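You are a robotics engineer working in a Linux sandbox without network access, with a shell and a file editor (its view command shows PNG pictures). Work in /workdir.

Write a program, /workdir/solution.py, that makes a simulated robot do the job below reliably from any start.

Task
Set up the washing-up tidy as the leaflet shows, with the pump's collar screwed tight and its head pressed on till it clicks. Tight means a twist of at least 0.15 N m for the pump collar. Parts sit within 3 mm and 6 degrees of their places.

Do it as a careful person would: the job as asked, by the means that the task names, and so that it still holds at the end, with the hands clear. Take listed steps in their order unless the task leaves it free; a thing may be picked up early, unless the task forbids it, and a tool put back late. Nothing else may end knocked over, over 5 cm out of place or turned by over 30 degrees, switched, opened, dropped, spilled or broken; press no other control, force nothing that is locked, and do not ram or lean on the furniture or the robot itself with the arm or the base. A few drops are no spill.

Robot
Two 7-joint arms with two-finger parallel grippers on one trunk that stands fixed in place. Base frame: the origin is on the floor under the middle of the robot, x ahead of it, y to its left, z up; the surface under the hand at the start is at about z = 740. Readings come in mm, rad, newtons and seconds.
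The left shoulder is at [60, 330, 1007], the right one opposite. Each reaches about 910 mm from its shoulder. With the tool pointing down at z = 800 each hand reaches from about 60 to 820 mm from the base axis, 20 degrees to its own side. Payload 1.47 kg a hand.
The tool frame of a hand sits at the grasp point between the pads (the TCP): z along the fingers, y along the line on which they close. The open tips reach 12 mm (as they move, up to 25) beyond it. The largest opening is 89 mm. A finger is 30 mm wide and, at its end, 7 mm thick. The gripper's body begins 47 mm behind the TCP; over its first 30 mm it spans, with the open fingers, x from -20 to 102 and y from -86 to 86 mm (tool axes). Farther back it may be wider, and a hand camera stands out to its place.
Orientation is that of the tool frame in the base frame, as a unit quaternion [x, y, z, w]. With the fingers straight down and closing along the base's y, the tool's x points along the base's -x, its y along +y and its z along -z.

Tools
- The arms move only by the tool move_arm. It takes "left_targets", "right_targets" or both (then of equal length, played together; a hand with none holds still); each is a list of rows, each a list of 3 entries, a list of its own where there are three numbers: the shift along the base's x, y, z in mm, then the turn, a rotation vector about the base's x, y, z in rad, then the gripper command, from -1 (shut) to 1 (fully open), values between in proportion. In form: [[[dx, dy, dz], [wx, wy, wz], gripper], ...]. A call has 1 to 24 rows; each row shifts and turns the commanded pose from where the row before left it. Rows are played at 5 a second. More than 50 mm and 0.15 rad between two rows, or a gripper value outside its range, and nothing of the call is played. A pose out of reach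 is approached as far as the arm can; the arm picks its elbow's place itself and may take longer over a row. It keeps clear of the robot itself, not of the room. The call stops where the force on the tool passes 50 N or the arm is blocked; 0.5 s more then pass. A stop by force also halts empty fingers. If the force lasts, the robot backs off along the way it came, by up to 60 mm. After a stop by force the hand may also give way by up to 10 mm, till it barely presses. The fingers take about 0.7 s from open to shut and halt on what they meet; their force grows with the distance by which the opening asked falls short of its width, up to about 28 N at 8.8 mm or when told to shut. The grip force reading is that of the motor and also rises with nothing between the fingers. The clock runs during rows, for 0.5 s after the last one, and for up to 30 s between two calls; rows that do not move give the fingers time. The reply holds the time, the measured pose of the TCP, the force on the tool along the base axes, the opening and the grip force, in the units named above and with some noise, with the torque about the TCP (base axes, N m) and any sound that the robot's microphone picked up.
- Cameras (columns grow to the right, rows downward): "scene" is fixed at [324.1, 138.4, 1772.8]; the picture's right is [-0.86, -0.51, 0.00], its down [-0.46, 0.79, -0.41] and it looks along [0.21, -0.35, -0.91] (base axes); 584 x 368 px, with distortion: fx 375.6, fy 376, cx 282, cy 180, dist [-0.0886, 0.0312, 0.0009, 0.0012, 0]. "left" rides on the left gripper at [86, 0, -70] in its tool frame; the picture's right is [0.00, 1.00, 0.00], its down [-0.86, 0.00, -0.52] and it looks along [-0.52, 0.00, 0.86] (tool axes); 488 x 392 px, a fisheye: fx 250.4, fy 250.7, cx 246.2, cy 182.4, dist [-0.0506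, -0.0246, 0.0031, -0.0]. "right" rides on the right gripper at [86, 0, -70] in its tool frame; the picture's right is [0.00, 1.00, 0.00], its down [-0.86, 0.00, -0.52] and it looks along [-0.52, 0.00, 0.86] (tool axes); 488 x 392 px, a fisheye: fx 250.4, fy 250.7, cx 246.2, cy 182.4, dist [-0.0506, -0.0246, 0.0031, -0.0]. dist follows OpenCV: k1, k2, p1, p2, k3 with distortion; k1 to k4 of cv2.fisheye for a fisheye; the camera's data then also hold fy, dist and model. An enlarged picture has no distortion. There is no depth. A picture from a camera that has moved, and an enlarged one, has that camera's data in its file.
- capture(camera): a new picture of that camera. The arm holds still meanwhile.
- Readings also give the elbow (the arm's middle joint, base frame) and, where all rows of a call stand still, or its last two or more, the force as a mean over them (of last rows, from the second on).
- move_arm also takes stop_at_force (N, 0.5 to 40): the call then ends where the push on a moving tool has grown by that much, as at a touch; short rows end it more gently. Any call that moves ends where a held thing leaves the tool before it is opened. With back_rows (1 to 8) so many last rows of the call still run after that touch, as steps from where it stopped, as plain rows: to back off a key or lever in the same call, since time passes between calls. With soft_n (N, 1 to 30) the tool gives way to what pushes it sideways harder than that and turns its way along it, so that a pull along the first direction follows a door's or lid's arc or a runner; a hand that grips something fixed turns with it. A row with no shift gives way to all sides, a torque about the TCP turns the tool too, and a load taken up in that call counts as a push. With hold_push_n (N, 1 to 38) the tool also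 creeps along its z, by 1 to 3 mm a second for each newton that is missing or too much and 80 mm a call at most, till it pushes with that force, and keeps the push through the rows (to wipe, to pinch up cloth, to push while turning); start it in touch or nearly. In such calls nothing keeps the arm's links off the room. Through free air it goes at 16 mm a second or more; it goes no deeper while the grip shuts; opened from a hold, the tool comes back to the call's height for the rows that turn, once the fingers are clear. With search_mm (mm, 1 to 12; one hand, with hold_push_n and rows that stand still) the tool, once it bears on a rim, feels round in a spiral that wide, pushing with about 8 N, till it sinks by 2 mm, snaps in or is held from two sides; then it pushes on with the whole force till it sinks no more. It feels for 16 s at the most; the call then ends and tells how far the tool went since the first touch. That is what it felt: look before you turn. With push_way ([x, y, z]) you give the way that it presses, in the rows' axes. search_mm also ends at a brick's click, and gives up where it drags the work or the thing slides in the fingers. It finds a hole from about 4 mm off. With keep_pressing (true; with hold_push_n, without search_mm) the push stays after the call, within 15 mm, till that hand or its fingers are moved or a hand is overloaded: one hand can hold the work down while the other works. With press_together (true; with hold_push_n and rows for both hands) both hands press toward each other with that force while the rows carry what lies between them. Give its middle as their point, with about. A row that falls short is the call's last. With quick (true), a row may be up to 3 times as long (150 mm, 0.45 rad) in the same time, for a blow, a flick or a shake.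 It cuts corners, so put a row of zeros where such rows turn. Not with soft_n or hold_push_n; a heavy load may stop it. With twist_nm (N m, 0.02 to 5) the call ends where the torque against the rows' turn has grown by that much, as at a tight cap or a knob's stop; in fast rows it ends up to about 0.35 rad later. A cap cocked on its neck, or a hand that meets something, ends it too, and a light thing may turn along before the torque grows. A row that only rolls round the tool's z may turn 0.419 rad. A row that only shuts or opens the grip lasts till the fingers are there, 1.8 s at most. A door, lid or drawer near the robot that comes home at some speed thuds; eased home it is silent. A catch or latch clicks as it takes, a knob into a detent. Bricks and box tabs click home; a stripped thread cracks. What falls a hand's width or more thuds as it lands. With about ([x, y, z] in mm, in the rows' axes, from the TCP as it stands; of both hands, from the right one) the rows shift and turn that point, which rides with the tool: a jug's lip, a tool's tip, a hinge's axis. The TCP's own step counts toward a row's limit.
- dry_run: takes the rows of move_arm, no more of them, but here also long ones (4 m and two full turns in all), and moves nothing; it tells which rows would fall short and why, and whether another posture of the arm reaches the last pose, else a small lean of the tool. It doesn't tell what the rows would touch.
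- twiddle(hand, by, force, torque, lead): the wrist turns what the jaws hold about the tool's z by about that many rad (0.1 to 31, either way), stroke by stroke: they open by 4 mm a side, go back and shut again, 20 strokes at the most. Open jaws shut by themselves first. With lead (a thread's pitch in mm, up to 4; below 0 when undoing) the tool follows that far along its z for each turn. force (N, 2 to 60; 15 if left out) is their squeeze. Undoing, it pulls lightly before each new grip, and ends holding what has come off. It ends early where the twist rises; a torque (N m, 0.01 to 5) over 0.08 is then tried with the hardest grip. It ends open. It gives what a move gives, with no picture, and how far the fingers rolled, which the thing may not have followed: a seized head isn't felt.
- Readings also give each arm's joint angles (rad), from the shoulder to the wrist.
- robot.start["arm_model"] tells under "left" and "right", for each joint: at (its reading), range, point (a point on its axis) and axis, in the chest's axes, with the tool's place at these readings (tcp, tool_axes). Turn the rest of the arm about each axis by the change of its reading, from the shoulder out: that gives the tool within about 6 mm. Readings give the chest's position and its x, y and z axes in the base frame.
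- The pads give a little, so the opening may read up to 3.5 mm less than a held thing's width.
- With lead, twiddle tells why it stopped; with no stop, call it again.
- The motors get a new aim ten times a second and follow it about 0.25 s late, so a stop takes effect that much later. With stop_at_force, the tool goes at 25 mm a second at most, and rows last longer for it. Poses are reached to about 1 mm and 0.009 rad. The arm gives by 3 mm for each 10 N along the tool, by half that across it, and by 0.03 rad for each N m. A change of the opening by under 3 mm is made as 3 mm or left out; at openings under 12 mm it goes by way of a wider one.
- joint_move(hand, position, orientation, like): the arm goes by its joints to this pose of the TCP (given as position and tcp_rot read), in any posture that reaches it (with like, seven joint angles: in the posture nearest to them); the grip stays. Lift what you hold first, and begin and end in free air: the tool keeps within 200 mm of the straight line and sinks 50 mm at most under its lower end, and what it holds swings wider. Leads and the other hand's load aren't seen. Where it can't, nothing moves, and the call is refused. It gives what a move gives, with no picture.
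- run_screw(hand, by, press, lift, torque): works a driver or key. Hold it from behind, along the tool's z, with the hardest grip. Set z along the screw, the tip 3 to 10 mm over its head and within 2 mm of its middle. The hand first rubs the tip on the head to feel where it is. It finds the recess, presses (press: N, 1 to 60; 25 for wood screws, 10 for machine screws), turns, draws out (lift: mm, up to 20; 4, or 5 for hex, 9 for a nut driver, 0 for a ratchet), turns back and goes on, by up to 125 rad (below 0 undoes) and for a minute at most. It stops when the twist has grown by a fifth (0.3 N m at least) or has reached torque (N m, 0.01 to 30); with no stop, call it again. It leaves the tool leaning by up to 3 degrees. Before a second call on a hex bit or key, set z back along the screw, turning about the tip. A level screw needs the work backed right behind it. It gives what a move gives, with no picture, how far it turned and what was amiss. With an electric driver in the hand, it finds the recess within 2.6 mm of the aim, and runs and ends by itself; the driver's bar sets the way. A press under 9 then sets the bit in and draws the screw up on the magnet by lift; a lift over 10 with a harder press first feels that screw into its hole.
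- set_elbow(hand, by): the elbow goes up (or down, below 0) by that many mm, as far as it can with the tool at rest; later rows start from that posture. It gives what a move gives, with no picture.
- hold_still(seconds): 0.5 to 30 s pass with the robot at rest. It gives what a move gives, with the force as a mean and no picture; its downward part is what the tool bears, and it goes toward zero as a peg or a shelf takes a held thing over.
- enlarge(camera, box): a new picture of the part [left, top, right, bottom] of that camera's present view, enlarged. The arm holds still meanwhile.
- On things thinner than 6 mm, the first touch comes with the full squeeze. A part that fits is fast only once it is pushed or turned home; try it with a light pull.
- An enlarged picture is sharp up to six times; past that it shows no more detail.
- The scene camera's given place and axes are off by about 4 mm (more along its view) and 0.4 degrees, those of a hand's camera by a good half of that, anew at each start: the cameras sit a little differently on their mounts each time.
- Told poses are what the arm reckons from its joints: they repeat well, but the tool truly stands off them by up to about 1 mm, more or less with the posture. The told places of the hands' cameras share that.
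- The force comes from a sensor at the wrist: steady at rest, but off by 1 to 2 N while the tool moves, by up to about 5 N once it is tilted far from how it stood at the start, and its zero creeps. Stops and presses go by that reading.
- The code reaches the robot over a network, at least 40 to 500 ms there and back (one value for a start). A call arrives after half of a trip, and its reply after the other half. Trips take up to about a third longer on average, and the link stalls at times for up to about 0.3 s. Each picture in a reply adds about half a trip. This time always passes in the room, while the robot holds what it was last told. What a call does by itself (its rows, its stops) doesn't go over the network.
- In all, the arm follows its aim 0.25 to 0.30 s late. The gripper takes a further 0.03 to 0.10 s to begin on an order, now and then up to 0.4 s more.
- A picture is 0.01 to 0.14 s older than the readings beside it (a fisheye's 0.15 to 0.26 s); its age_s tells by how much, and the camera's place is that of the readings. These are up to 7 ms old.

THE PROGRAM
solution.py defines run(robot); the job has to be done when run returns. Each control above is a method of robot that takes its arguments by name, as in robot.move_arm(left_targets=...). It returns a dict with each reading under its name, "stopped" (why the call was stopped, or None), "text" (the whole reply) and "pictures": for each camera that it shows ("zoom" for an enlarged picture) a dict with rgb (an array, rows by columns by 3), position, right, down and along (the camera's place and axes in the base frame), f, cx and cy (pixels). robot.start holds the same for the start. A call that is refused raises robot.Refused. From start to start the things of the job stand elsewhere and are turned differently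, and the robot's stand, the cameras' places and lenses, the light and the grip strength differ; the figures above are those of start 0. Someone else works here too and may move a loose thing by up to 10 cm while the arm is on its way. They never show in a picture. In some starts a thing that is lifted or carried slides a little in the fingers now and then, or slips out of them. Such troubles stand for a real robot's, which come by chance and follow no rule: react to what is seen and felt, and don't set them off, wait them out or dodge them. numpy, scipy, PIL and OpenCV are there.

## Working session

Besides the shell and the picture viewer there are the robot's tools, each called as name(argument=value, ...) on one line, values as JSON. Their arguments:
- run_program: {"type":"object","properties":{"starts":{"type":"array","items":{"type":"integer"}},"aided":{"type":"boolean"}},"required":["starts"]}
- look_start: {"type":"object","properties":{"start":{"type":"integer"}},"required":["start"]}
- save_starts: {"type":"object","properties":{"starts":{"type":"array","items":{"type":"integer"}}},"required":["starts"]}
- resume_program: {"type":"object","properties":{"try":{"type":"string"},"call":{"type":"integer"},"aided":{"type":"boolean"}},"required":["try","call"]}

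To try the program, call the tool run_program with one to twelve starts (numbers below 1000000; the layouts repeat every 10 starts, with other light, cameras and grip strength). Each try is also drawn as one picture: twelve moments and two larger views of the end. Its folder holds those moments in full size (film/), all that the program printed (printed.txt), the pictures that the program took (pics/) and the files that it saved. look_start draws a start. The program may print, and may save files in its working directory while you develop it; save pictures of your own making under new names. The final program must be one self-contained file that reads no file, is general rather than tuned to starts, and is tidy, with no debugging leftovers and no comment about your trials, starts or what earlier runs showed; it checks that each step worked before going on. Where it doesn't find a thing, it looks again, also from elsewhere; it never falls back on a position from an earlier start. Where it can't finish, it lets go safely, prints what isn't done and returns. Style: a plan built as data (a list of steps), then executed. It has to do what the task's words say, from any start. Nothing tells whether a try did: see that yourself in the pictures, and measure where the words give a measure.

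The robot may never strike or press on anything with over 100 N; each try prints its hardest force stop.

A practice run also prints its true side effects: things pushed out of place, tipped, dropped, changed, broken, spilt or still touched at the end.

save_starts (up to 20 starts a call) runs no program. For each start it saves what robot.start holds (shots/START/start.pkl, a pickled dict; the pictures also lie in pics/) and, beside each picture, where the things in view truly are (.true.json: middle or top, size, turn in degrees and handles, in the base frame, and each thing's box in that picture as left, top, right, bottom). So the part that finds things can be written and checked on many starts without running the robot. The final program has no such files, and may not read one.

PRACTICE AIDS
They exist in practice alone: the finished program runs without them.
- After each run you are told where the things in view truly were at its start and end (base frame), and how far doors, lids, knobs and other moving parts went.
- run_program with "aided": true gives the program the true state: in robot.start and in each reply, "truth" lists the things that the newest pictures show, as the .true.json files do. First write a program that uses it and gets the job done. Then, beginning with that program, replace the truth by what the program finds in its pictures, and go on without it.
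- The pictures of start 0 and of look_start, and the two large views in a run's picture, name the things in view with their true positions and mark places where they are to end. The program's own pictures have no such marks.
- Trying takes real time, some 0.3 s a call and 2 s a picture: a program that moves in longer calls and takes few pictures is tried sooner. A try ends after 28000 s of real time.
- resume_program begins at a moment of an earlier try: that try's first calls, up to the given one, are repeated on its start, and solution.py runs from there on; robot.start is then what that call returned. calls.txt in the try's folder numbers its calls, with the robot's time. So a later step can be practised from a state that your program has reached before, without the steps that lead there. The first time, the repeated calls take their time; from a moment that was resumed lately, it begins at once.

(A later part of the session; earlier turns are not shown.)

```bash
cd /workdir && cat src/c_things.py
```

```text
# ---------------------------------------------------------------- the things

ROUND = 24          # a round thing counts as having this many equal sides
SHAKY = 3.0         # a pinch with this flaw will do to move a thing, but not to seat it
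UPRIGHT, UPSIDE_DOWN = np.eye(3), rot(np.pi * X)
ON_SIDE, ON_END = rot(90 * DEG * X), rot(90 * DEG * Y)
GRIP = np.dtype([('tool', float, (4, 4)), ('width', float), ('flaw', float), ('stand_off', float)])


@dataclass
class Pinch:
    """A place where the pads may close on a thing, from any side."""
    centre: tuple
    axes: list          # the lines on which they may close
    width: float
    depth: float        # how far the tips reach past the centre
    flaw: float = 0.0   # how much worse it holds than the best pinch


def fan(axis, about, count=ROUND):
    """Directions all round `about`, beginning with `axis`."""
    return list(rot(np.outer(np.arange(count) * 2 * np.pi / count, about)) @ axis)


class Thing:
    """A shape with its colour, its ways of resting and of being held, and its pose once that is known.

    The colour is given relative to the bench's.
    """

    def __init__(self, name, pieces, colour, sides=1, rests=(UPRIGHT,), pinches=(), bears=True, headings=(-np.pi, np.pi)):
        self.name, self.mesh, self.colour = name, Mesh(*pieces), np.array(colour, float)
        self.sides, self.pinches = sides, pinches
        self.bears = bears          # whether other things can lie on it
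        self.headings = headings    # between which it may be turned
        self.rests = [self.resting(axes) for axes in rests]
        self.skin = self.mesh.scatter(int(self.mesh.areas.sum() / (4 if pinches else 9)))[0]
        self.tree = cKDTree(self.skin)
        self.balls = np.column_stack([self.mesh.scatter(120)[0], np.full(120, 3.0)])
        outermost = np.unique((self.mesh.points @ spread_ways(60).T).argmax(axis=0))
        self.feet = np.vstack([self.mesh.points[outermost], self.balls[::5, :3]])
        self.pose = None
        self.last = None        # where it was when it was lost from sight
        self.riders = []        # the things that are seated on it

    @property
    def middle(self):
        return carry(self.pose, self.mesh.middle)

    @property
    def stack(self):
        """Itself and all that rides on it."""
        return [self] + [thing for rider in self.riders for thing in rider.stack]

    def lose(self):
        if self.pose is not None:
            self.last, self.pose = self.pose, None

    def move_to(self, pose):
        """Takes a newly measured pose; its riders go along."""
        before = self.last if self.pose is None else self.pose
        self.pose = pose if before is None else self.turned_like(pose, before)
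        for rider in self.stack[1:]:
            if rider.pose is not None:
                rider.pose = self.pose @ inv(before) @ rider.pose

    def turned_like(self, pose, model):
        """Of the poses in which it looks the same as in `pose`, the one nearest to `model`."""
        (xx, xy), (yx, yy) = (inv(pose) @ model)[:2, :2]
        off = np.arctan2(yx - xy, xx + yy)
        return pose @ turned((off if self.sides == ROUND else off - wrapped(off, 2 * np.pi / self.sides)) * Z)

    def apart(self, one, other):
        """How far its surface in one pose lies, on average, from its surface in the other."""
        return self.tree.query(carry(inv(other) @ one, self.balls[:, :3]))[0].mean()

    def resting(self, axes):
        """The pose, turned like this, in which it touches z = 0 with its middle over the origin."""
        x, y, _ = axes @ self.mesh.middle
        return pose_of((-x, -y, -(self.mesh.points @ axes[2]).min()), axes)

    def grip(self, tool, width, flaw=0.0):
        stand_off = tip_length(width) - carry(inv(tool), self.mesh.points)[:, 2].min() + 20
        return np.array([(tool, width, flaw, stand_off)], GRIP)

    @cached_property
    def grips(self):
        """All tool poses, in its own frame, at which nothing but the pads touches it."""
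        grips = []
        for pinch in self.pinches:
            for closing in pinch.axes:
                for way in fan(unit(np.cross(closing, Y if abs(closing[1]) < 0.5 else X)), closing, 48):
                    tool = pose_of(pinch.centre + way * (pinch.depth - tip_length(pinch.width)),
                                   np.column_stack([np.cross(closing, way), closing, way]))
                    balls = moved_balls(tool, hand_balls(round(pinch.width)))
                    if (self.tree.query(balls[:, :3], distance_upper_bound=30)[0] > balls[:, 3] - 0.9).all():
                        grips.append(self.grip(tool, pinch.width, pinch.flaw))
        return np.concatenate(grips)


def tray_shape():
    outer = [ring(120 - i, 52 - i, 10 - i, z) for i, z in ((0, 0), (0, 22.5), (0.45, 23.55), (1.5, 24))]
    pockets = [[ring(half_x + i, half_y + i, corner + i, z, at, steps) for i, z in ((0.8, 24), (0, 20), (0, 9))]
               for at, half_x, half_y, corner, steps in (((-82, 0), 27.3, 27.3, 2.8, 2), ((0, -13), 42.1, 28.3, 2.8, 2),
                                                         ((82, -13), 28.1, 28.1, 28.1, 10))]
    holes = [[ring(r, r, r, z, (x, 37)) for r, z in ((4.7, 24), (3.65, 20), (3.65, 9))] for x in (-25, 95)]
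    return ([loft(outer, (True, False)), plate(outer[-1], [hollow[0] for hollow in pockets + holes])]
            + [loft(hollow, (False, True)) for hollow in pockets + holes])


def board_shape():
    return [loft([ring(280, 135, 15, z) for z in (0, 10)]),
            block((-200, 50, 10), (-170, 80, 54)), block((-62, 108, 10), (82, 128, 54))]


def leaflet_shape():
    """The leaning sheet and, as thin panels, the frames of its pictures."""
    panels = [(a, b, low, high) for low, high in ((98, 185), (185, 270)) for a, b in ((-199, -100), (-100, 0), (0, 99), (99, 199))]
    panels += [(-199, -100, 9, 98), (-100, 49, 9, 98), (55, 192, 17, 78)]
    pieces = [block((-210, 0, 0), (210, 3, 297))]
    pieces += [block((a + 0.1, -0.3, low + 0.1), (b - 0.1, 0.1, high - 0.1)) for a, b, low, high in panels]
    return [(points @ rot(28.5 * DEG * X), faces) for points, faces in pieces]


def cradle_shape():
    return ([block((x - 5, -27, 0), (x + 5, 27, 8)) for x in (-36, 36)]
            + [block((-40.99, y - 4, 8), (40.99, y + 4, 15.5)) for y in (-23, -7.67, 7.67, 23)]
            + [block((-30, y - 2.9, 15.5), (30, y + 2.9, 41.4)) for y in (-23, 23)])


def flask_shape():
    body = [ring(26 - i, 26 - i, 7 - i, z) for i, z in ((2.6, 0), (0.8, 0.8), (0, 2.6), (0, 88.4), (0.8, 90.2), (2.6, 91))]
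    neck = [(21.7, 90.5), (19.1, 96.2), (12.1, 100.8), (13.4, 105), (13.4, 118.8), (12.4, 119.9), (10.7, 119.9), (10.7, 91.5)]
    return [loft(body), lathe(neck)]


def collar_shape():
    profile = [(15, 0), (17.6, 0), (17.6, 16.5), (15.7, 18), (8.6, 18), (8.6, 15.2), (15, 15.2), (15, 0)]
    return [loft([ring(r, r, r, z, steps=10) for r, z in profile], (False, False))]


def rail_shape():
    bend = [(46 + 14 * np.cos(a), 121.5 + 14 * np.sin(a)) for a in np.linspace(0, np.pi / 2, 6)]
    half = [(60, 0), (60, 119.5)] + bend + [(44, 135.5)]
    return [tube(half + [(-x, z) for x, z in half[::-1]], 3)]


def make_things():
    brush = [(20.1, 0), (19.6, 26.5), (20.7, 26.5), (21.1, 30), (20.8, 35), (17.3, 39.7), (11, 41.7), (10.6, 49),
             (15.3, 56), (17, 62), (16.2, 67), (12.3, 70.4), (6, 71.7)]
    barrel = [(2.9, 0), (2.9, 65.5), (8.4, 73.6), (8.4, 105), (13, 105), (13, 107.5), (7.45, 107.5), (7.45, 120.6),
              (4, 123), (4, 137.9), (2.9, 139)]
    dish = [(26, 0), (27, 1), (27, 25), (26, 26), (24.7, 26), (23.7, 25), (23.7, 5)]
    head = [lathe([(4, 12), (4, 0), (10.8, 0), (12, 19.4), (10, 22)]), tube([(9, 16), (37.8, 15.5), (45.1, 11)], 3.3)]
    return SimpleNamespace(
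        tray=Thing('tray', tray_shape(), (0.42, 0.53, 0.49)),
        board=Thing('board', board_shape(), (0.83, 0.63, 0.45)),
        leaflet=Thing('leaflet', leaflet_shape(), (1.24, 1.24, 1.26), bears=False, headings=(-135 * DEG, -45 * DEG)),
        cradle=Thing('sponge cradle', cradle_shape(), (0.75, 0.59, 0.4), 2, (UPRIGHT, ON_SIDE, ON_END, UPSIDE_DOWN),
                     [Pinch((0, 0, 32), [Y], 52, 11), Pinch((0, 0, 35), [Y], 52, 6, 0.5),
                      Pinch((0, 0, 14), [Y], 54, 8, 1), Pinch((0, 20, 25), [Z, -Z], 34, 8, 2)]),
        dish=Thing('brush dish', [lathe(dish, 12)], (0.8, 0.75, 0.68), ROUND, (UPRIGHT, ON_END, UPSIDE_DOWN),
                   [Pinch((0, 0, 22), [Y], 54, 3.5, 0.5), Pinch((0, 0, 13), [Y], 54, 7), Pinch((0, 19, 13), [Z, -Z], 26, 10, 2)]),
        brush=Thing('palm brush', [lathe(brush)], (0.94, 0.79, 0.56), ROUND, (UPRIGHT, ON_END),
                    [Pinch((0, 0, 32), [Y], 42, 7), Pinch((0, 0, 62), [Y], 34, 10, 1)]),
        flask=Thing('flask', flask_shape(), (1.12, 1.07, 1.0), 4, (UPRIGHT, ON_END),
                    [Pinch((0, 0, 80), [Y], 52, 12), Pinch((0, 0, 65), [Y], 52, 12)]),
        barrel=Thing('pump barrel', [lathe(barrel, 8)], (0.92, 0.89, 0.87), ROUND, (rot(84.5 * DEG * Y),),
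                     [Pinch((0, 0, 115), [Y], 15, 5), Pinch((0, 0, 125), [Y], 15, 10, 1), Pinch((0, 0, 87), [Y], 17, 6, 2)]),
        collar=Thing('pump collar', collar_shape(), (0.64, 0.64, 0.62), ROUND, (UPRIGHT, ON_END, UPSIDE_DOWN),
                     [Pinch((0, 0, 10), [Y], 35.5, 6), Pinch((0, 0, 14), [Y], 35.5, 4, 0.7), Pinch((0, 0, 4), [Y], 35.5, 4, 0.7),
                      Pinch((0, 12, 9), [Z, -Z], 18, 8, 2)]),
        head=Thing('pump head', head, (0.29, 0.28, 0.27), 1, (UPRIGHT, ON_SIDE, ON_SIDE.T, UPSIDE_DOWN),
                   [Pinch((0, 0, 13), fan(Y, Z), 23.5, 8), Pinch((0, 0, 17), fan(Y, Z), 23.5, 5, 0.7),
                    Pinch((0, 0, 11), [Z, -Z], 22, 6, 2), Pinch((17.5, 0, 13), [X, -X], 59, 7, 4),
                    Pinch((30, 0, 15.7), fan(Y, X), 6.6, 5, 6)]),
        rail=Thing('cloth rail', rail_shape(), (0.75, 0.7, 0.65), 2, (ON_SIDE,),
                   [Pinch((0, 0, 135.5), fan(Y, X), 6, 9), Pinch((0, 0, 135.5), [Z, -Z], 6, 1.5, 3)]))


@dataclass
class Seat:
    """Where a part belongs: at a point of another thing, upright and in line with a frame."""
    part: Thing
    base: Thing
    at: tuple
    frame: Thing
    depth: float                # how far the part sinks in
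    loose: float = 0.0          # how much higher it sits before it is screwed or pressed home
    push: float = 0.0           # with how many newtons the hand that brings it may press it on
    from_above: float = 0.0     # how much it matters that this hand comes from above

    @property
    def pose(self):
        return pose_of(carry(self.base.pose, self.at), rot(heading(self.frame.pose[:3, 0]) * Z))

    @property
    def nearest(self):
        """The seated pose that asks the least turn of the part."""
        return self.part.turned_like(self.pose, self.part.pose)

    @property
    def miss(self):
        """The shift and turn that would seat the part."""
        return twist_between(self.part.pose, self.nearest, np.zeros(3))

    @property
    def holds(self):
        """Whether the part sits here; one that is fastened later may still be loose."""
        miss = self.miss
        if self.loose:
            return length(miss[:2]) < 4 and -self.loose - 4 < miss[2] < 4 and length(miss[3:5]) < 12 * DEG
        aside = max(length(miss[:2]), length((self.part.middle - carry(self.nearest, self.part.mesh.middle))[:2]))
        return aside < 2.6 and abs(miss[2]) < 3 and length(miss[3:]) < 5.5 * DEG

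    @property
    def likely_poses(self):
        """Poses in which the part may have come to rest here."""
        heights = np.outer(np.arange(0, self.loose + 1, 2.5), Z)
        return (shifted(self.pose, heights)[:, None] @ spins(ROUND)[:ROUND // self.part.sides]).reshape(-1, 4, 4)


def make_seats(things):
    """The parts' places in the tidy, as the leaflet shows them, and the holders in which two of them come."""
    tray, board = things.tray, things.board
    return SimpleNamespace(
        cradle=Seat(things.cradle, tray, (0, -13, 9), tray, depth=15),
        dish=Seat(things.dish, tray, (82, -13, 9), tray, depth=15),
        brush=Seat(things.brush, things.dish, (0, 0, 5), tray, depth=21),
        flask=Seat(things.flask, tray, (-82, 0, 9), tray, depth=15),
        barrel=Seat(things.barrel, things.flask, (0, 0, 15), tray, depth=105),
        collar=Seat(things.collar, things.barrel, (0, 0, 93), tray, depth=46, loose=8, from_above=2),
        head=Seat(things.head, things.barrel, (0, 0, 129), tray, depth=10, loose=8, push=22, from_above=4),
        rail=Seat(things.rail, tray, (35, 37, 9), tray, depth=15),
        barrel_holder=Seat(things.barrel, board, (-185, 65, 14), board, depth=40),
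        rail_holder=Seat(things.rail, board, (10, 118, 14), board, depth=40))
```

```bash
cd /workdir && cat src/d_vision.py
```

```text
# ---------------------------------------------------------------- fitting shapes to pictures

class Pinhole:
    """A camera without distortion."""

    def __init__(self, pose, f, centre):
        self.pose, self.f, self.centre = pose, f, np.array(centre)

    @property
    def eye(self):
        return self.pose[:3, 3]

    def project(self, points):
        local = carry(inv(self.pose), points)
        depth = np.maximum(local[..., 2], 1.0)
        return local[..., :2] / depth[..., None] * self.f + self.centre, depth

    def scale(self, point):
        """Pixels to a mm at that point."""
        return self.f / float(self.project(point)[1])

    def hidden(self, points, things, slack=1.2):
        """Which points lie behind one of the (mesh, pose) pairs."""
        spots, depths = self.project(points)
        spots = spots.astype(np.float32)
        covered = np.zeros(len(points), bool)
        for mesh, pose in things if len(points) else ():
            eye = carry(inv(pose), self.eye)
            faces = mesh.faces[((eye - mesh.points[mesh.faces[:, 0]]) * mesh.normals).sum(axis=1) > 0]
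            pixels, depth = self.project(carry(pose, mesh.points))
            corners, depth = pixels[faces].astype(np.float32), depth[faces]
            low, high = corners.min(axis=1), corners.max(axis=1)
            near = ((high >= spots.min(axis=0)) & (low <= spots.max(axis=0))).all(axis=1) & (depth.min(axis=1) > 1)
            corners, depth, low, high = corners[near], depth[near], low[near], high[near]
            point, face = np.nonzero((spots[:, :1] >= low[:, 0]) & (spots[:, :1] <= high[:, 0])
                                     & (spots[:, 1:] >= low[:, 1]) & (spots[:, 1:] <= high[:, 1]))
            a = corners[face] - spots[point, None]
            b, c = np.roll(a, -1, axis=1), np.roll(a, -2, axis=1)
            shares = c[..., 0] * b[..., 1] - c[..., 1] * b[..., 0]
            within = (shares >= 0).all(axis=1) & (shares.sum(axis=1) > 1e-3)
            shares, point, face = shares[within], point[within], face[within]
            covered[point[shares.sum(axis=1) / (shares / depth[face]).sum(axis=1) < depths[point] - slack]] = True
        return covered

    def edge_points(self, mesh, pose, count):
        """Points on the edges that a mesh shows, in the mesh's frame, the edges' directions and the points' spacing."""
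        eye = carry(inv(pose), self.eye)
        facing = (unit(eye - mesh.points[mesh.faces[:, 0]]) * mesh.normals).sum(axis=1)[mesh.beside]
        rim = facing[:, 0] * facing[:, 1] < 0
        ends = mesh.points[mesh.edges[rim | (mesh.creased & (facing.min(axis=1) > 0))]]
        ways = ends[:, 1] - ends[:, 0]
        lengths = length(np.cross(ways, unit(ends[:, 0] - eye)))
        run = np.cumsum(lengths)
        along = (np.arange(count) + 0.5) / count * run[-1]
        edge = np.searchsorted(run, along)
        points = ends[edge, 1] - ways[edge] * ((run[edge] - along) / lengths[edge])[:, None]
        keep = ~self.hidden(carry(pose, points), [(mesh, pose)])
        return points[keep], unit(ways[edge])[keep], run[-1] / count

    def across(self, points, ways):
        """The pixels of edge points and the directions across the edges there."""
        pixels = self.project(points)[0]
        along = unit(self.project(points + 0.1 * ways)[0] - pixels)
        return pixels, np.stack([-along[:, 1], along[:, 0]], axis=1)


class View(Pinhole):
    """An enlarged picture, its camera and the edges in it."""

    def __init__(self, picture, arm, robot_balls):
        self.arm, self.told = arm, camera_pose(picture)
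        super().__init__(self.told @ arm.mount, picture['f'], (picture['cx'], picture['cy']))
        local = carry(inv(self.pose), robot_balls[:, :3])
        self.balls = robot_balls[(local[:, 2] > 0) & (length(local) > robot_balls[:, 3] + 12)]
        self.rgb = cv2.GaussianBlur(picture['rgb'].astype(np.float32), (0, 0), 1.1)
        self.size = np.array(self.rgb.shape[1::-1])
        slopes = [cv2.Scharr(self.rgb, cv2.CV_32F, dx, 1 - dx) / 32 for dx in (1, 0)]
        grey = [slope.mean(axis=2, keepdims=True) for slope in slopes]
        self.slopes = [mean + 1.6 * (slope - mean) for slope, mean in zip(slopes, grey)]
        self.grain = max(0.25, float(np.quantile(length(self.slopes[0][::3, ::3]), 0.4)))

    def inside(self, pixels, margin=3):
        return ((pixels >= margin) & (pixels < self.size - margin)).all(axis=-1)

    def outline(self, mesh, pose, count, others=()):
        """The edge points of a mesh that nothing covers, their directions, their share of all and the length they span."""
        points, ways, spacing = self.edge_points(mesh, pose, count)
        placed = carry(pose, points)
        keep = self.inside(self.project(placed)[0])
        keep[keep] = ~screened(self.eye, placed[keep], self.balls)
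        keep[keep] = ~self.hidden(placed[keep], others)
        return points[keep], ways[keep], keep.sum() / max(len(keep), 1), keep.sum() * spacing

    @cached_property
    def edge_map(self):
        """Which pixels lie on an edge, and the direction across the edge there."""
        sx, sy = self.slopes
        xx, xy, yy = (sx * sx).sum(axis=2), (sx * sy).sum(axis=2), (sy * sy).sum(axis=2)
        soft = np.hypot(*(length(cv2.GaussianBlur(slope, (0, 0), 2.5)) for slope in self.slopes))
        across, rise = np.arctan2(2 * xy, xx - yy) / 2, 20 * np.maximum(np.sqrt(xx + yy) - soft, 0) / self.grain
        return cv2.Canny(*(np.int16(rise * wave(across)) for wave in (np.cos, np.sin)), 40, 70, L2gradient=True) > 0, across

    def edges_near(self, pixels, normals, reach, most=4):
        """The clearest edges within `reach` pixels along each normal: their offsets and how clear they are (0 to 1)."""
        step = max(0.7, reach / 30)
        offsets = np.arange(-np.ceil(reach / step) - 1, np.ceil(reach / step) + 2) * step
        tangents = np.stack([normals[:, 1], -normals[:, 0]], axis=1)
        line = pixels[:, None] + offsets[:, None] * normals[:, None]
        sx, sy = (sum(cv2.remap(slope, (line + side * tangents[:, None]).astype(np.float32), None, cv2.INTER_LINEAR)
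                      for side in (-2, 0, 2)) / 3 for slope in self.slopes)
        nx, ny = normals[:, 0, None, None], normals[:, 1, None, None]
        rise, skew = ((sx * nx + sy * ny) ** 2).sum(axis=2), ((sy * nx - sx * ny) ** 2).sum(axis=2)
        rise, clean = np.sqrt(rise), np.maximum(rise - 4 * skew, 0)
        before, here, after = rise[:, :-2], rise[:, 1:-1], rise[:, 2:]
        power = np.where((here > before) & (here >= after), clean[:, 1:-1], 0)
        found = offsets[1:-1] + step * np.clip(0.5 * (before - after) / np.minimum(before - 2 * here + after, -1e-6), -1, 1)
        best = np.argsort(-power, axis=1)[:, :most]
        power = np.take_along_axis(power, best, axis=1)
        return np.take_along_axis(found, best, axis=1), power / (power + (2.5 * self.grain) ** 2)


def screened(eye, points, balls):
    """Which points have one of the balls between themselves and the eye."""
    centres = balls[:, :3] - eye
    along = unit(points - eye) @ centres.T
    return ((length(centres) ** 2 - along ** 2 < (balls[:, 3] + 1.5) ** 2)
            & (along > 0) & (along < length(points - eye)[:, None] + 2)).any(axis=1)


def camera_pose(picture):
    axes = np.column_stack([picture['right'], picture['down'], picture['along']])
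    return pose_of(picture['position'], Rotation.from_matrix(axes).as_matrix())


class Match:
    """The edge points of one thing in one view, each with the picture's edges that it may belong to."""

    def __init__(self, view, mesh, pose, reach, others, count):
        self.view = view
        self.points, ways, self.share, self.span = view.outline(mesh, pose, count, others)
        self.scale = view.scale(carry(pose, mesh.middle))
        if len(self.points):
            self.pixels, self.normals = view.across(carry(pose, self.points), ways @ pose[:3, :3].T)
            self.offsets, self.clearness = view.edges_near(self.pixels, self.normals, max(reach * self.scale, 4))

    def misses(self, pose, blur):
        """For each point: how far it lies from its likely edge (mm), its weight, and the pull of that edge in space."""
        placed = carry(pose, self.points)
        pixels, depth = self.view.project(placed)
        gaps = (self.offsets - ((pixels - self.pixels) * self.normals).sum(axis=1)[:, None]) / self.scale
        likely = self.clearness * np.exp(-0.5 * (gaps / max(blur, 0.8 / self.scale)) ** 2)
        total = (likely ** 2).sum(axis=1) + 1e-12
        slant = ((pixels - self.view.centre) * self.normals).sum(axis=1) / self.view.f
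        pull = np.column_stack([self.normals, -slant]) * (self.view.f / depth / self.scale)[:, None]
        return (likely ** 2 * gaps).sum(axis=1) / total, likely.max(axis=1), pull @ self.view.pose[:3, :3].T, placed


@dataclass
class Guess:
    """A thing's pose and how far it may be off: along x, y, z and about them."""
    thing: Thing
    pose: np.ndarray
    slack: np.ndarray
    scores: np.ndarray = None   # for each view, the share of its visible edges that the picture bears out
    shares: np.ndarray = None   # for each view, the share of its edges that should be visible
    spans: np.ndarray = None    # for each view, the length of those edges

    @property
    def body(self):
        return self.thing.mesh, self.pose

    @property
    def middle(self):
        return carry(self.pose, self.thing.mesh.middle)

    @property
    def score(self):
        return float(self.scores @ self.shares / (self.shares.sum() + 0.03))

    @property
    def gain(self):
        """The length of edge that it explains beyond chance."""
        return float((self.scores - 0.22) @ self.spans)


LOOSE = np.array([6, 6, 6, 0.15, 0.15, 0.15])
LEVEL = np.array([6, 6, 3, 0.003, 0.003, 0.1])
GROUNDED = np.array([6, 6, 0.4, 0.003, 0.003, 0.1])
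CAMERA_SLACK = np.full(3, 0.6)
MOUNT_SLACK = np.array([3, 3, 3, 0.006, 0.006, 0.006])
WIDE, FINE = (5, 3.5, 2.4), (1.6, 1.0, 0.6, 0.4)
SURE = 0.42         # the score from which a fit is believed


def fit(guesses, views, others, blurs, calibrate=False, count=260):
    """Moves the guesses till their edges lie on those of the pictures, and scores them.

    Each camera may be a little off as well; `calibrate` also finds how the cameras sit on their mounts.
    """
    arms = list(dict.fromkeys(view.arm for view in views)) if calibrate else []
    starts, offsets = [guess.pose for guess in guesses], np.zeros((len(views), 3))
    slack = np.hstack([guess.slack for guess in guesses] + [CAMERA_SLACK] * len(views) + [MOUNT_SLACK] * len(arms))
    first_view, first_mount = 6 * len(guesses), 6 * len(guesses) + 3 * len(views)
    for view in views:
        view.pose = view.told @ view.arm.mount
    for blur in blurs:
        matches = [[Match(view, *guess.body, 3 * blur, others + [g.body for g in guesses if g is not guess], count)
                    for view in views] for guess in guesses]
        for _ in range(3):
            gone = np.hstack([twist_between(start, guess.pose, guess.thing.mesh.middle) for start, guess in zip(starts, guesses)]
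                             + [offsets.ravel()] + [twist_between(np.eye(4), arm.mount, np.zeros(3)) for arm in arms])
            stiffness, force = np.diag(slack ** -2.0), -gone / slack ** 2
            for i, guess in enumerate(guesses):
                guess.scores = np.zeros(len(views))
                guess.shares, guess.spans = np.transpose([(match.share, match.span) for match in matches[i]])
                for k, view in enumerate(views):
                    if len(matches[i][k].points) < 8:
                        continue
                    gaps, weights, pulls, points = matches[i][k].misses(guess.pose, blur)
                    effects = np.zeros((len(gaps), len(slack)))
                    effects[:, 6 * i:6 * i + 6] = np.hstack([pulls, np.cross(points - guess.middle, pulls)])
                    effects[:, first_view + 3 * k:first_view + 3 * k + 3] = -pulls
                    if calibrate:
                        at, axes = first_mount + 6 * arms.index(view.arm), view.pose[:3, :3]
                        effects[:, at:at + 6] = -np.hstack([pulls @ axes, np.cross(points - view.eye, pulls) @ axes])
                    weighted = effects.T * weights / (2 * blur) ** 2
                    stiffness, force = stiffness + weighted @ effects, force + weighted @ gaps
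                    guess.scores[k] = weights.mean()
            step = 1.2 * np.linalg.solve(stiffness, force)
            for guess, twist in zip(guesses, step[:first_view].reshape(-1, 6)):
                guess.pose = twisted(guess.pose, twist, guess.middle)
            for arm, twist in zip(arms, step[first_mount:].reshape(-1, 6)):
                arm.mount = arm.mount @ pose_of(twist[:3], rot(twist[3:]))
            offsets += step[first_view:first_mount].reshape(-1, 3)
            for view, offset in zip(views, offsets):
                view.pose = shifted(view.told @ view.arm.mount, offset)
    return guesses


def refit(guess, views, others, starts=()):
    """The best of several fits: from the guess, from the other starts, and from all round the best of these."""
    def attempt(pose, blurs):
        return fit([Guess(guess.thing, pose, guess.slack)], views, others, blurs, count=180)[0]

    near = attempt(guess.pose, FINE)
    best = max([near] + [attempt(pose, WIDE + FINE) for pose in [guess.pose, *starts]],
               key=lambda each: each.score + 0.02 * (each is near))
    nudges = [sign * axis for axis, slack in zip((X, Y, Z), guess.slack) for sign in (-2.5, 2.5) if slack > 1]
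    return max([best] + [attempt(shifted(best.pose, nudge), FINE[1:]) for nudge in nudges],
               key=lambda each: each.score + 0.02 * (each is best))
```

```bash
cd /workdir && cat src/e_search.py src/f_room.py
```

```text
# ---------------------------------------------------------------- searching pictures for a thing

BENCH = np.array([[250, -680], [1050, 680]])    # the corners of the area in which things are sought
BINS = 8                                        # edge directions that are told apart
UNBOUNDED = 5000                                # a depth beyond everything
ASPECTS = spread_ways(128)
CHANCE = np.random.default_rng(1)


def tones_of(rgb):
    """Colours as warmth, greenness and lightness, each on a log scale."""
    red, green, blue = np.moveaxis(np.log(rgb), -1, 0)
    return np.stack([red - blue, green - (red + blue) / 2, green], axis=-1)


@lru_cache(None)
def sketches(mesh):
    """For each aspect of a mesh: 40 edge points, the directions of those edges, and 12 points on its faces."""
    skin, normals = mesh.scatter(150)
    drawn = []
    for aspect in ASPECTS:
        axes = rot(turn_onto(Z, -aspect))
        camera = Pinhole(pose_of(mesh.middle + (400 + mesh.radius) * aspect, axes), 500, (0, 0))
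        points, ways, _ = camera.edge_points(mesh, np.eye(4), 160)
        facing = np.where(camera.hidden(skin, [(mesh, np.eye(4))]), -1, normals @ aspect)
        faces = skin[facing >= min(0.35, facing.max())]
        points, ways, faces = (each[np.linspace(0, len(each) - 1, count).astype(int)]
                               for each, count in ((points, 40), (ways, 40), (faces, 12)))
        drawn.append(np.vstack([points, points + ways, faces]))
    return np.array(drawn, np.float32)


class Relief:
    """The height of whatever is known to stand on the bench: of what can bear a thing, and of what is only in the way."""
    CELL = 3.0

    def __init__(self, things):
        self.heights, self.roofs = np.full((2, *(np.ptp(BENCH, axis=0) / self.CELL).astype(int)), TABLE, np.float32)
        for thing in things:
            points = carry(thing.pose, thing.skin)
            np.maximum.at(self.heights if thing.bears else self.roofs, self.cells(points), np.float32(points[:, 2]))
        self.heights, self.roofs = (cv2.erode(cv2.dilate(each, np.ones((3, 3))), np.ones((5, 5))) for each in (self.heights, self.roofs))

    def cells(self, points):
        cells = np.clip(((points[..., :2] - BENCH[0]) / self.CELL).astype(int), 0, np.array(self.heights.shape) - 1)
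        return cells[..., 0], cells[..., 1]

    def settle(self, thing, poses):
        """The poses raised or lowered till the thing touches what is under it."""
        points = carry(poses, thing.feet)
        return shifted(poses, np.outer((self.heights[self.cells(points)] - points[..., 2]).max(axis=1), Z))


class Evidence:
    """What one view tells of a thing: where edges run, where its colour shows, and how far the sight is free."""

    def __init__(self, view, thing, others):
        self.view, self.thing, self.maps = view, thing, {}
        self.scale = float(view.f * max(-view.pose[2, 2], 0.4) / (view.eye[2] - TABLE - 20))
        self.free, self.distances = self.free_depths(others), self.edge_distances(others)
        off = (tones_of((view.rgb + 3) / view.arm.white) - tones_of(thing.colour)) / (0.18, 0.06, 0.5)
        self.tint = cv2.dilate(np.float32(1 / (1 + ((off ** 2).sum(axis=2) / 3) ** 2)), self.disc(1))

    def disc(self, radius):
        return cv2.getStructuringElement(cv2.MORPH_ELLIPSE, (2 * round(radius * self.scale) + 1,) * 2)

    def nearest_depths(self, clouds, radius):
        """For each pixel, the depth of the nearest of these points, each taken as a disc of that radius."""
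        depths = np.full(self.view.size[::-1], UNBOUNDED, np.float32)
        for pixels, depth in map(self.view.project, clouds):
            shown = self.view.inside(pixels, 0) & (depth > 1)
            np.minimum.at(depths, tuple(pixels[shown].astype(int).T[::-1]), depth[shown])
        return cv2.erode(depths, self.disc(radius))

    def free_depths(self, others):
        """How far each pixel sees past the robot and the other things."""
        free = self.nearest_depths([carry(other.pose, other.skin) for other in others], 2.5) + 15
        for (column, row), depth, radius in zip(*self.view.project(self.view.balls[:, :3]), self.view.balls[:, 3]):
            if depth > radius + 5:
                cv2.circle(free, (int(column), int(row)), int((radius + 1) * self.view.f / depth), 0, -1)
        return np.pad(free[3:-3, 3:-3], 3)

    def edge_distances(self, others):
        """For each direction, how far each pixel is from an edge that runs about that way and isn't another thing's."""
        outlines = [carry(other.pose, self.view.edge_points(other.mesh, other.pose, int(8 * other.mesh.radius))[0]) for other in others]
        edges, across = self.view.edge_map
        edges = edges & (self.nearest_depths(outlines, 3) == UNBOUNDED)
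        return np.array([cv2.distanceTransform(np.uint8(~edges | (np.abs(np.cos(across - way)) > 0.36)), cv2.DIST_L2, 3)
                         for way in np.arange(BINS) * np.pi / BINS])

    def spots(self, pixels):
        """Flat indices into the picture."""
        column, row = (np.clip(pixels[..., i], 0, self.view.size[i] - 1).astype(np.int32) for i in (0, 1))
        return row * self.view.size[0] + column

    def appeal(self, points):
        """How much the picture looks like the thing round each point, and whether it shows the point."""
        reach = self.thing.mesh.radius * self.scale
        crossed = [cv2.blur(np.float32(edges < 2 * self.scale), (int(2 * reach) | 1,) * 2) for edges in self.distances]
        busy = np.max([np.minimum(crossed[i], crossed[i - BINS // 2]) for i in range(BINS // 2)], axis=0)
        tinted = cv2.blur(self.tint, (int(0.6 * reach) | 1,) * 2)
        pixels, depth = self.view.project(points)
        spots = self.spots(pixels)
        shown = self.free.take(spots) > depth
        return shown * (np.minimum(busy * self.thing.mesh.radius, 2) * tinted).take(spots), shown

    def tally(self, poses, blur):
        """For each pose, sums over its sketch: edge points met, edge points shown, face points in its colour, face points shown."""
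        view, mesh = self.view, self.thing.mesh
        local = (inv(view.pose) @ poses).astype(np.float32)
        middles = carry(local, mesh.middle[None])[:, 0]
        live = view.inside(middles[:, :2] / np.maximum(middles[:, 2:], 1) * view.f + view.centre, -mesh.radius * self.scale / 2)
        aspect = (np.einsum('ni,nij->nj', -middles[live], local[live, :3, :3]) @ ASPECTS.T).argmax(axis=1)
        points = carry(local[live], sketches(mesh)[aspect])
        pixels = points[..., :2] / np.maximum(points[..., 2:], 1) * np.float32(view.f) + view.centre.astype(np.float32)
        spots = self.spots(pixels)
        shown = self.free.take(spots) > points[..., 2]
        bins = np.rint(heading(pixels[:, 40:80] - pixels[:, :40]) * (BINS / np.pi)).astype(np.int32) % BINS
        met = self.nearness(blur).take(bins * self.free.size + spots[:, :40]) / 100
        sums = np.zeros((4, len(poses)))
        sums[:, live] = [part.mean(axis=1) for part in (met * shown[:, :40], shown[:, :40],
                                                        self.tint.take(spots[:, 80:]) * shown[:, 80:], shown[:, 80:])]
        return sums * min(self.scale, 1)

    def nearness(self, blur):
        """For each direction and pixel: how near an edge is, less what mere clutter would give, in hundredths."""
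        if blur not in self.maps:
            near = 100 * np.exp(-0.5 * np.minimum(self.distances / float(max(blur * self.scale, 1.2)), 5) ** 2)
            self.maps[blur] = np.int8([each - 0.6 * cv2.blur(each, (int(14 * blur * self.scale) | 1,) * 2) for each in near])
        return self.maps[blur]


class Search:
    """Seeks a thing that lies still among other things, in some views."""

    def __init__(self, thing, views, others):
        self.thing, self.views, self.others = thing, views, others
        self.evidence = [Evidence(view, thing, others) for view in views]
        self.relief = Relief(other for other in others if other not in thing.stack)

    def rate(self, poses, blur):
        """How well the pictures bear out each pose by its edges, and by its colour."""
        met, edges, tinted, faces = sum(each.tally(poses, blur) for each in self.evidence)
        return met / (edges + 0.35), tinted / (faces + 0.02)

    def merits(self, poses, blur):
        edges, colour = self.rate(poses, blur)
        middles = carry(poses, self.thing.mesh.middle[None])[:, 0]
        return edges * (0.15 + colour) * (middles[:, 2] > self.relief.roofs[self.relief.cells(middles)])

    def scatter(self, rest, area, count):
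        """Poses like `rest`, some of them leaning, strewn over those spots of an area that look promising."""
        spots = np.column_stack([CHANCE.uniform(*area, (6 * count, 2)), np.zeros(6 * count)])
        spots[:, 2] = self.relief.heights[self.relief.cells(spots)]
        appeal, shown = np.sum([each.appeal(spots + carry(rest, self.thing.mesh.middle)) for each in self.evidence], axis=0)
        odds = (appeal / (shown + 0.5)) ** 2 + 1e-9
        leaning = CHANCE.random((count, 1)) < (0.3 if self.thing.pinches else 0)
        axes = rot(CHANCE.normal(size=(count, 3)) * (0.4, 0.4, 0) * leaning) @ rot(np.outer(CHANCE.uniform(*self.thing.headings, count), Z))
        return pose_of(CHANCE.choice(spots, count, p=odds / odds.sum()), axes) @ rest

    def climb(self, poses, litter=14):
        """Improves the best of many poses by trial; gives (merit, pose) pairs."""
        thing, middle, radius = self.thing, self.thing.mesh.middle, self.thing.mesh.radius
        blur, broods = max(4.5, 0.09 * radius), poses[:, None]
        for keep in np.geomspace(len(poses) / 40, 20, 6).astype(int):
            broods = self.relief.settle(thing, broods.reshape(-1, 4, 4)).reshape(broods.shape)
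            merits = self.merits(broods.reshape(-1, 4, 4), blur).reshape(broods.shape[:2])
            best = np.argsort(-merits.max(axis=1))[:keep]
            parents, merits = broods[best, merits.argmax(axis=1)[best]], merits.max(axis=1)[best]
            blur = max(0.75 * blur, 1.5)
            steps = CHANCE.normal(size=(keep, litter, 6)) * blur * CHANCE.uniform(0.2, 1.3, (keep, litter, 1))
            steps[:, 0] = 0
            turns = rot(steps[..., 3:].reshape(-1, 3) * (1 if thing.pinches else Z) / radius).reshape(keep, litter, 3, 3)
            broods = pose_of(carry(parents, middle[None]) + steps[..., :3], turns @ parents[:, None, :3, :3]) @ pose_of(-middle)
        return list(zip(merits, parents))

    def candidates(self, area, homes=(), count=12000):
        """The likeliest poses in an area or among those of the homes, the best first."""
        found = [max(zip(1.6 * self.merits(poses, 2.0), poses), key=itemgetter(0)) for poses in homes]
        for rest in self.thing.rests:
            found += self.climb(self.scatter(rest, area, count))
        found.sort(key=itemgetter(0), reverse=True)
        distinct, alike = [], 0.04 * self.thing.mesh.radius + 1.2
        for merit, pose in found:
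            if merit > max(0.5 * found[0][0], 0.05) and all(self.thing.apart(pose, other) > alike for other in distinct):
                distinct.append(pose)
                MERITS[id(pose)] = merit  # dev
        return distinct

    def refine(self, pose):
        """Fits the thing from this pose; it is taken to lie level on what is under it unless the pictures speak against that."""
        thing, bodies = self.thing, [(other.mesh, other.pose) for other in self.others]
        free, = fit([Guess(thing, pose, LOOSE if thing.pinches else 2 * LEVEL)], self.views, bodies, WIDE + FINE)
        ups = (np.array(thing.rests)[:, None] @ spins(thing.sides))[..., 2, :3].reshape(-1, 3) @ free.pose[:3, :3].T
        up = ups[np.argmax(ups[:, 2])]
        if angle_between(up, Z) > 16 * DEG:
            return free
        flat = twisted(free.pose, np.hstack([np.zeros(3), turn_onto(up, Z)]), free.middle)
        settled = self.relief.settle(thing, flat[None])[0]
        level = Guess(thing, settled, GROUNDED) if abs(settled[2, 3] - flat[2, 3]) < 4 else Guess(thing, flat, LEVEL)
        fit([level], self.views, bodies, WIDE[-1:] + FINE)
        return level if level.score > 0.88 * free.score else free

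    def best(self, poses):
        """The best fit from any of these poses, an upright one being preferred; None if none is convincing."""
        guesses = [self.refine(pose) for pose in poses]
        for guess in guesses: note(self, guess)  # dev
        sure = [guess for guess in guesses if guess.score > SURE and self.rate(guess.pose[None], 2.0)[1][0] > 0.3]
        best = max(sure, key=lambda guess: guess.gain * (1 + 0.15 * guess.pose[2, 2]), default=None)
        if guesses: show(best or guesses[0], self.views, [(o.mesh, o.pose) for o in self.others], best is None)  # dev
        return best


# ---------------------------------------------------------------- keeping clear, and choosing paths and grips

FAR = 40.0                                  # gaps wider than this are all alike
BENCH_FRONT = 270.0                         # nothing stands nearer to the robot than this
HOVER = 9.0                                 # a part is lined up this high over the rim of its seat
DETOUR = 6.0                                # the cost of setting a part down to take it anew


class Room:
    """What an arm has to keep clear of: the bench, its walls, the things on it and the other arm."""

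    def __init__(self, things, other_arm, floor, walls):
        self.floor, self.walls = floor, walls
        self.points = np.vstack([carry(thing.pose, thing.skin) for thing in things] + [np.zeros((1, 3))])
        self.top = self.points[:, 2].max()
        self.tree = cKDTree(self.points, balanced_tree=False)
        self.other_arm = other_arm[other_arm[:, 3] > 5]
        self.other_tree = cKDTree(self.other_arm[:, :3])

    def clearance(self, balls):
        """The narrowest gap that each set of balls leaves."""
        centres, radii = balls[..., :3], balls[..., 3]
        gaps = np.minimum(centres[..., 2] - np.where(centres[..., 0] > BENCH_FRONT, self.floor, TABLE) - radii, FAR)
        for radius in np.unique(radii[:1]):
            low = (radii == radius) & (centres[..., 2] < self.top + radius + FAR)
            reach = radius + (FAR if radius > 5 else 12)
            gaps[low] = np.minimum(gaps[low], self.tree.query(centres[low], eps=0.05, distance_upper_bound=reach)[0] - radius)
        big = radii > 5
        to_walls = np.minimum(self.walls[0] - centres[big][:, 0], centres[big][:, 1] - self.walls[1]) - radii[big]
        gaps[big] = np.minimum(gaps[big], np.minimum(to_walls, self.to_other_arm(balls[big]) - 15))
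        return gaps.min(axis=-1)

    def to_other_arm(self, balls):
        apart, nearest = self.other_tree.query(balls[..., :3])
        return apart - self.other_arm[nearest, 3] - balls[..., 3]

    def in_sight(self, eyes, points):
        """For each eye, the share of the points that it sees."""
        rays = eyes[:, None] - points
        steps = points[:, None] + unit(rays)[:, :, None] * np.arange(10, 200, 6)[:, None]
        blocked = (self.tree.query(steps, distance_upper_bound=4)[0] < 4).any(axis=2)
        return 1 - (blocked | [screened(eye, points, self.other_arm) for eye in eyes]).mean(axis=1)

    def rise(self, thing, pose):
        """How far the thing has to be lifted to come free of its neighbours."""
        heights = np.arange(25, 150, 10)
        gaps = self.clearance(moved_balls(shifted(pose, np.outer(heights, Z)), thing.balls))
        return heights[np.argmax(np.minimum(gaps, 8) - heights / 40)]


def find_route(arm, room, goal):
    """Postures that lead the arm to `goal` through free air, or None."""
    def escapes(joints):
        tool = arm.tools(joints[None])[0]
        reached, valid = arm.solve(np.array([backed(tool, 70), shifted(tool, 70 * Z), shifted(backed(tool, 60), 110 * Z)]), joints)
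        drawn_in = joints + 0.55 * (PARKED - joints) * [0, 1, 0, 1, 0, 0, 0]
        return [joints, *reached[valid], drawn_in]

    @lru_cache(None)
    def cost(a, b):
        if a == b:
            return 0.0
        count = int(np.abs(np.subtract(b, a)) @ [36, 36, 24, 24, 14, 14, 7]) + 3
        gaps = room.clearance(arm.balls(np.linspace(a, b, count)))
        steps = np.arange(count)
        wanted = np.minimum(gaps[0] + 3 * steps if a == tuple(arm.joints) else FAR,
                            gaps[-1] + 3 * steps[::-1] if b == tuple(goal) else FAR)
        if (gaps < np.minimum(wanted - 4, 12)).any() or gaps[1:].min() < min(1.0, gaps[0] - 1):
            return np.inf
        return 1 + count / 60 + (np.maximum(np.minimum(wanted, 30) - gaps, 0) ** 2).sum() / 300

    routes = [[arm.joints, goal]]
    if cost(tuple(arm.joints), tuple(goal)) > 2.5:
        routes = [[arm.joints, leave, *between, come, goal] for leave, come in itertools.product(escapes(arm.joints), escapes(goal))
                  for between in ([], [np.hstack([PARKED[:6], (leave[6] + come[6]) / 2])] if leave is not arm.joints else [])]
    totals = [sum(cost(tuple(a), tuple(b)) for a, b in zip(route, route[1:])) for route in routes]
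    route = routes[int(np.argmin(totals))]
    return [b for a, b in zip(route, route[1:]) if b is not a] if np.isfinite(min(totals)) else None


def gap_for(width):
    """The opening with which the fingers go over a thing."""
    return min(round(width + 11), 88)


def rate_grips(arm, room, poses, grips, rise):
    """The cost of reaching in to each grip at each pose and of rising from there; inf where it can't be done."""
    tools = poses @ grips['tool']
    costs = np.full(len(tools), np.inf)
    for width in np.unique(grips['width']):
        wide, shut = hand_balls(gap_for(width)), hand_balls(round(width))
        live = np.flatnonzero((grips['width'] == width) & (tools[:, 2, 2] < 0.1))
        live = live[(carry(tools[live], shut[:, :3])[..., 2] - shut[:, 3]).min(axis=1) > TABLE + 1]
        if not len(live):
            continue
        at, away, above = tools[live], withdrawn(tools[live], grips['stand_off'][live]), shifted(tools[live], rise * Z)
        joints, valid = arm.solve(at)
        ends = [arm.solve(end, joints) for end in (away, above)]
        for end_joints, end_valid in ends:
            valid &= end_valid & (np.abs(end_joints - joints).max(axis=1) < 0.9)
        gaps = np.where(valid, FAR, -FAR)
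        sweeps = [(wide, at), (shut, at), (wide, (2 * at + away) / 3), (wide, (at + 2 * away) / 3), (wide, away),
                  (shut, (2 * at + above) / 3), (shut, (at + 2 * above) / 3), (shut, above)]
        for balls, stations in sweeps:
            free = gaps > 0.8
            gaps[free] = np.minimum(gaps[free], room.clearance(moved_balls(stations[free], balls)))
        for posture in (joints, ends[0][0]) if (gaps > 0.8).any() else ():
            free = gaps > 0.8
            gaps[free] = np.minimum(gaps[free], room.clearance(arm.limb_balls(posture[free])))
        awkward = np.max([strain(posture) for posture in (joints, ends[0][0], ends[1][0])], axis=0)
        lean = angle_between(at[:, :3, 2], -Z) / (35 * DEG)
        costs[live] = np.where(gaps > 0.8, lean ** 2 + awkward + (np.maximum(7 - gaps, 0) / 3.5) ** 2, np.inf)
    return costs


def best_turns(arm, room, thing, poses, grips, rise):
    """For each pose and grip: the least cost over the thing's equal sides, and the pose, so turned, that has it."""
    variants = np.broadcast_to(np.array(poses)[:, None, None] @ spins(thing.sides), (len(poses), len(grips), thing.sides, 4, 4))
    each = np.broadcast_to(grips[None, :, None], variants.shape[:3])
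    costs = rate_grips(arm, room, variants.reshape(-1, 4, 4), each.ravel(), rise).reshape(variants.shape[:3])
    return costs.min(axis=2), np.take_along_axis(variants, costs.argmin(axis=2)[..., None, None, None], axis=2)[:, :, 0]


def rate_seating(arm, room, thing, seat, grips):
    """For each grip: the cost of seating the thing with it, and the thing's pose then."""
    (costs,), (ends,) = best_turns(arm, room, thing, [seat.pose], grips, seat.depth + HOVER + 15)
    lean = angle_between(grips['tool'][:, :3, 2], -Z) / (35 * DEG)
    return np.where(grips['flaw'] < SHAKY, costs + seat.from_above * lean ** 2, np.inf), ends


def stopovers(room, thing, board):
    """Poses on free spots of the board in which the thing lies nearly as upright as now, or more so."""
    spots = carry(board.pose, [(x, y, 10) for x in range(-230, 231, 20) for y in range(-90, 91, 20)])
    taken = room.points[room.points[:, 2] > spots[0, 2] + 3, :2]
    freedom = np.minimum(cKDTree(taken).query(spots[:, :2])[0], 110) - length(spots - thing.middle) / 20
    best = spots[np.argmax(freedom)]
    second = spots[np.argmax(np.where(length(spots - best) > 200, freedom, -np.inf))]
    rests = [rest for rest in thing.rests if thing.pose[2, 2] - 0.75 < rest[2, 2] < thing.pose[2, 2] + 1.5] or thing.rests
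    return np.array([pose_of(spot) @ spin @ rest for spot in (best, second) for rest in rests
                     for spin in spins(8 if abs(rest[2, 2]) < 0.9 else max(8 // thing.sides, 1))])


@dataclass
class Move:
    """How to take a thing and where to put it."""
    cost: float
    arm: Arm
    grip: np.void
    start: np.ndarray   # the thing's pose now, turned so that the grip suits
    end: np.ndarray
    final: bool         # whether `end` is its seat


def ways_to_take(rooms, thing):
    """For each arm that can take the thing, or holds it: its grips, their costs and the poses that suit them, the best first."""
    holder = next((arm for arm in rooms if arm.held is thing), None)
    if holder:
        yield holder, thing.grip(inv(holder.hold), holder.grip['width'], holder.grip['flaw']), np.zeros(1), thing.pose[None]
        return
    for arm, room in rooms.items():
        (costs,), (starts,) = best_turns(arm, room, thing, [thing.pose], thing.grips, room.rise(thing, thing.pose))
        costs = costs + thing.grips['flaw']
        best = np.argsort(costs)[:np.isfinite(costs).sum()]
        if len(best):
            yield arm, thing.grips[best], costs[best], starts[best]


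def onward_costs(rooms, seat, places):
    """For each place, the cost of bringing the part from there to its seat; a guess where that takes a further stopover."""
    thing, onward = seat.part, 30 + 10 * (1 - places[:, 2, 2])
    for arm, room in rooms.items():
        costs = rate_seating(arm, room, thing, seat, thing.grips)[0] + thing.grips['flaw']
        best = np.argsort(costs)[:16]
        onward = np.minimum(onward, (best_turns(arm, room, thing, places, thing.grips[best], 25)[0] + costs[best]).min(axis=1))
    return onward


def plan_move(rooms, seat, board):
    """The best move of a part to its seat, or else to a stopover from where it gets there; None if there is none."""
    thing, takes = seat.part, list(ways_to_take(rooms, seat.part))
    best = Move(np.inf, *[None] * 5)
    for arm, grips, costs, starts in takes:
        for first in range(0, len(grips), 30):
            if costs[first] < best.cost:
                more, ends = rate_seating(arm, rooms[arm], thing, seat, grips[first:first + 30])
                moves = [Move(costs[first + i] + more[i], arm, grips[first + i], starts[first + i], ends[i], True) for i in range(len(more))]
                best = min([best] + moves, key=attrgetter('cost'))
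    if takes and best.cost > DETOUR + 4:
        places = stopovers(next(iter(rooms.values())), thing, board)
        onward = onward_costs(rooms, seat, places)
        for k, (arm, grips, costs, starts) in itertools.product(np.argsort(onward), takes):
            if DETOUR + costs[0] + onward[k] < best.cost:
                (more,), (ends,) = best_turns(arm, rooms[arm], thing, [places[k]], grips[:16], 25)
                moves = [Move(DETOUR + costs[i] + more[i] + onward[k], arm, grips[i], starts[i], ends[i], False) for i in range(len(more))]
                best = min([best] + moves, key=attrgetter('cost'))
    return best if best.arm else None


def plan_view(arm, room, screens, points, unlike, distances, steepness):
    """Postures, the best first, from which the arm's camera sees the points well, from another side than the eyes in `unlike`."""
    middle = points.mean(axis=0)
    ways = np.array([rot(turn * Z) @ rot(-slope * DEG * Y) @ X for slope in (28, 42, 56, 70, 82) for turn in np.arange(16) * np.pi / 8])
    eyes = np.vstack([middle + distance * ways for distance in distances])
    aims = unit(middle - eyes)
    level = unit(np.cross(aims, Z))
    cameras = pose_of(eyes, np.stack([level, np.cross(aims, level), aims], axis=2))[:, None] @ spins(8) @ turned(-10 * DEG * X)
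    joints, valid = arm.solve(cameras.reshape(-1, 4, 4) @ inv(CAMERA))
    joints, eyes, valid = np.vstack([joints, arm.joints]), np.vstack([eyes, (arm.tool @ CAMERA)[:3, 3]]), np.append(valid, True)
    merits = 8 * (1 - screens.in_sight(eyes, points)) + length(eyes - middle) / 200 + (unit(eyes - middle)[:, 2] - steepness) ** 2 * 12
    for eye in unlike:
        merits += (np.maximum(60 * DEG - angle_between(eyes - middle, eye - middle), 0) / (22 * DEG)) ** 2
    seen = carry(inv(arm.tool @ CAMERA), points)
    valid[-1] = (angle_between(seen, unit((0, -0.3, 1))) < 30 * DEG).all()
    costs = np.append(merits[:-1].repeat(8) + 0.8, merits[-1]) + strain(joints) + np.abs(joints - arm.joints).max(axis=1) / 4
    best = [i for i in np.argsort(np.where(valid, costs, np.inf))[:150] if valid[i]]
    costs = costs[best] + (np.maximum(FAR - room.clearance(arm.balls(joints[best])), 0) / 6) ** 2
    return [joints[best[i]] for i in np.argsort(costs)[:4] if costs[i] < 30]
```

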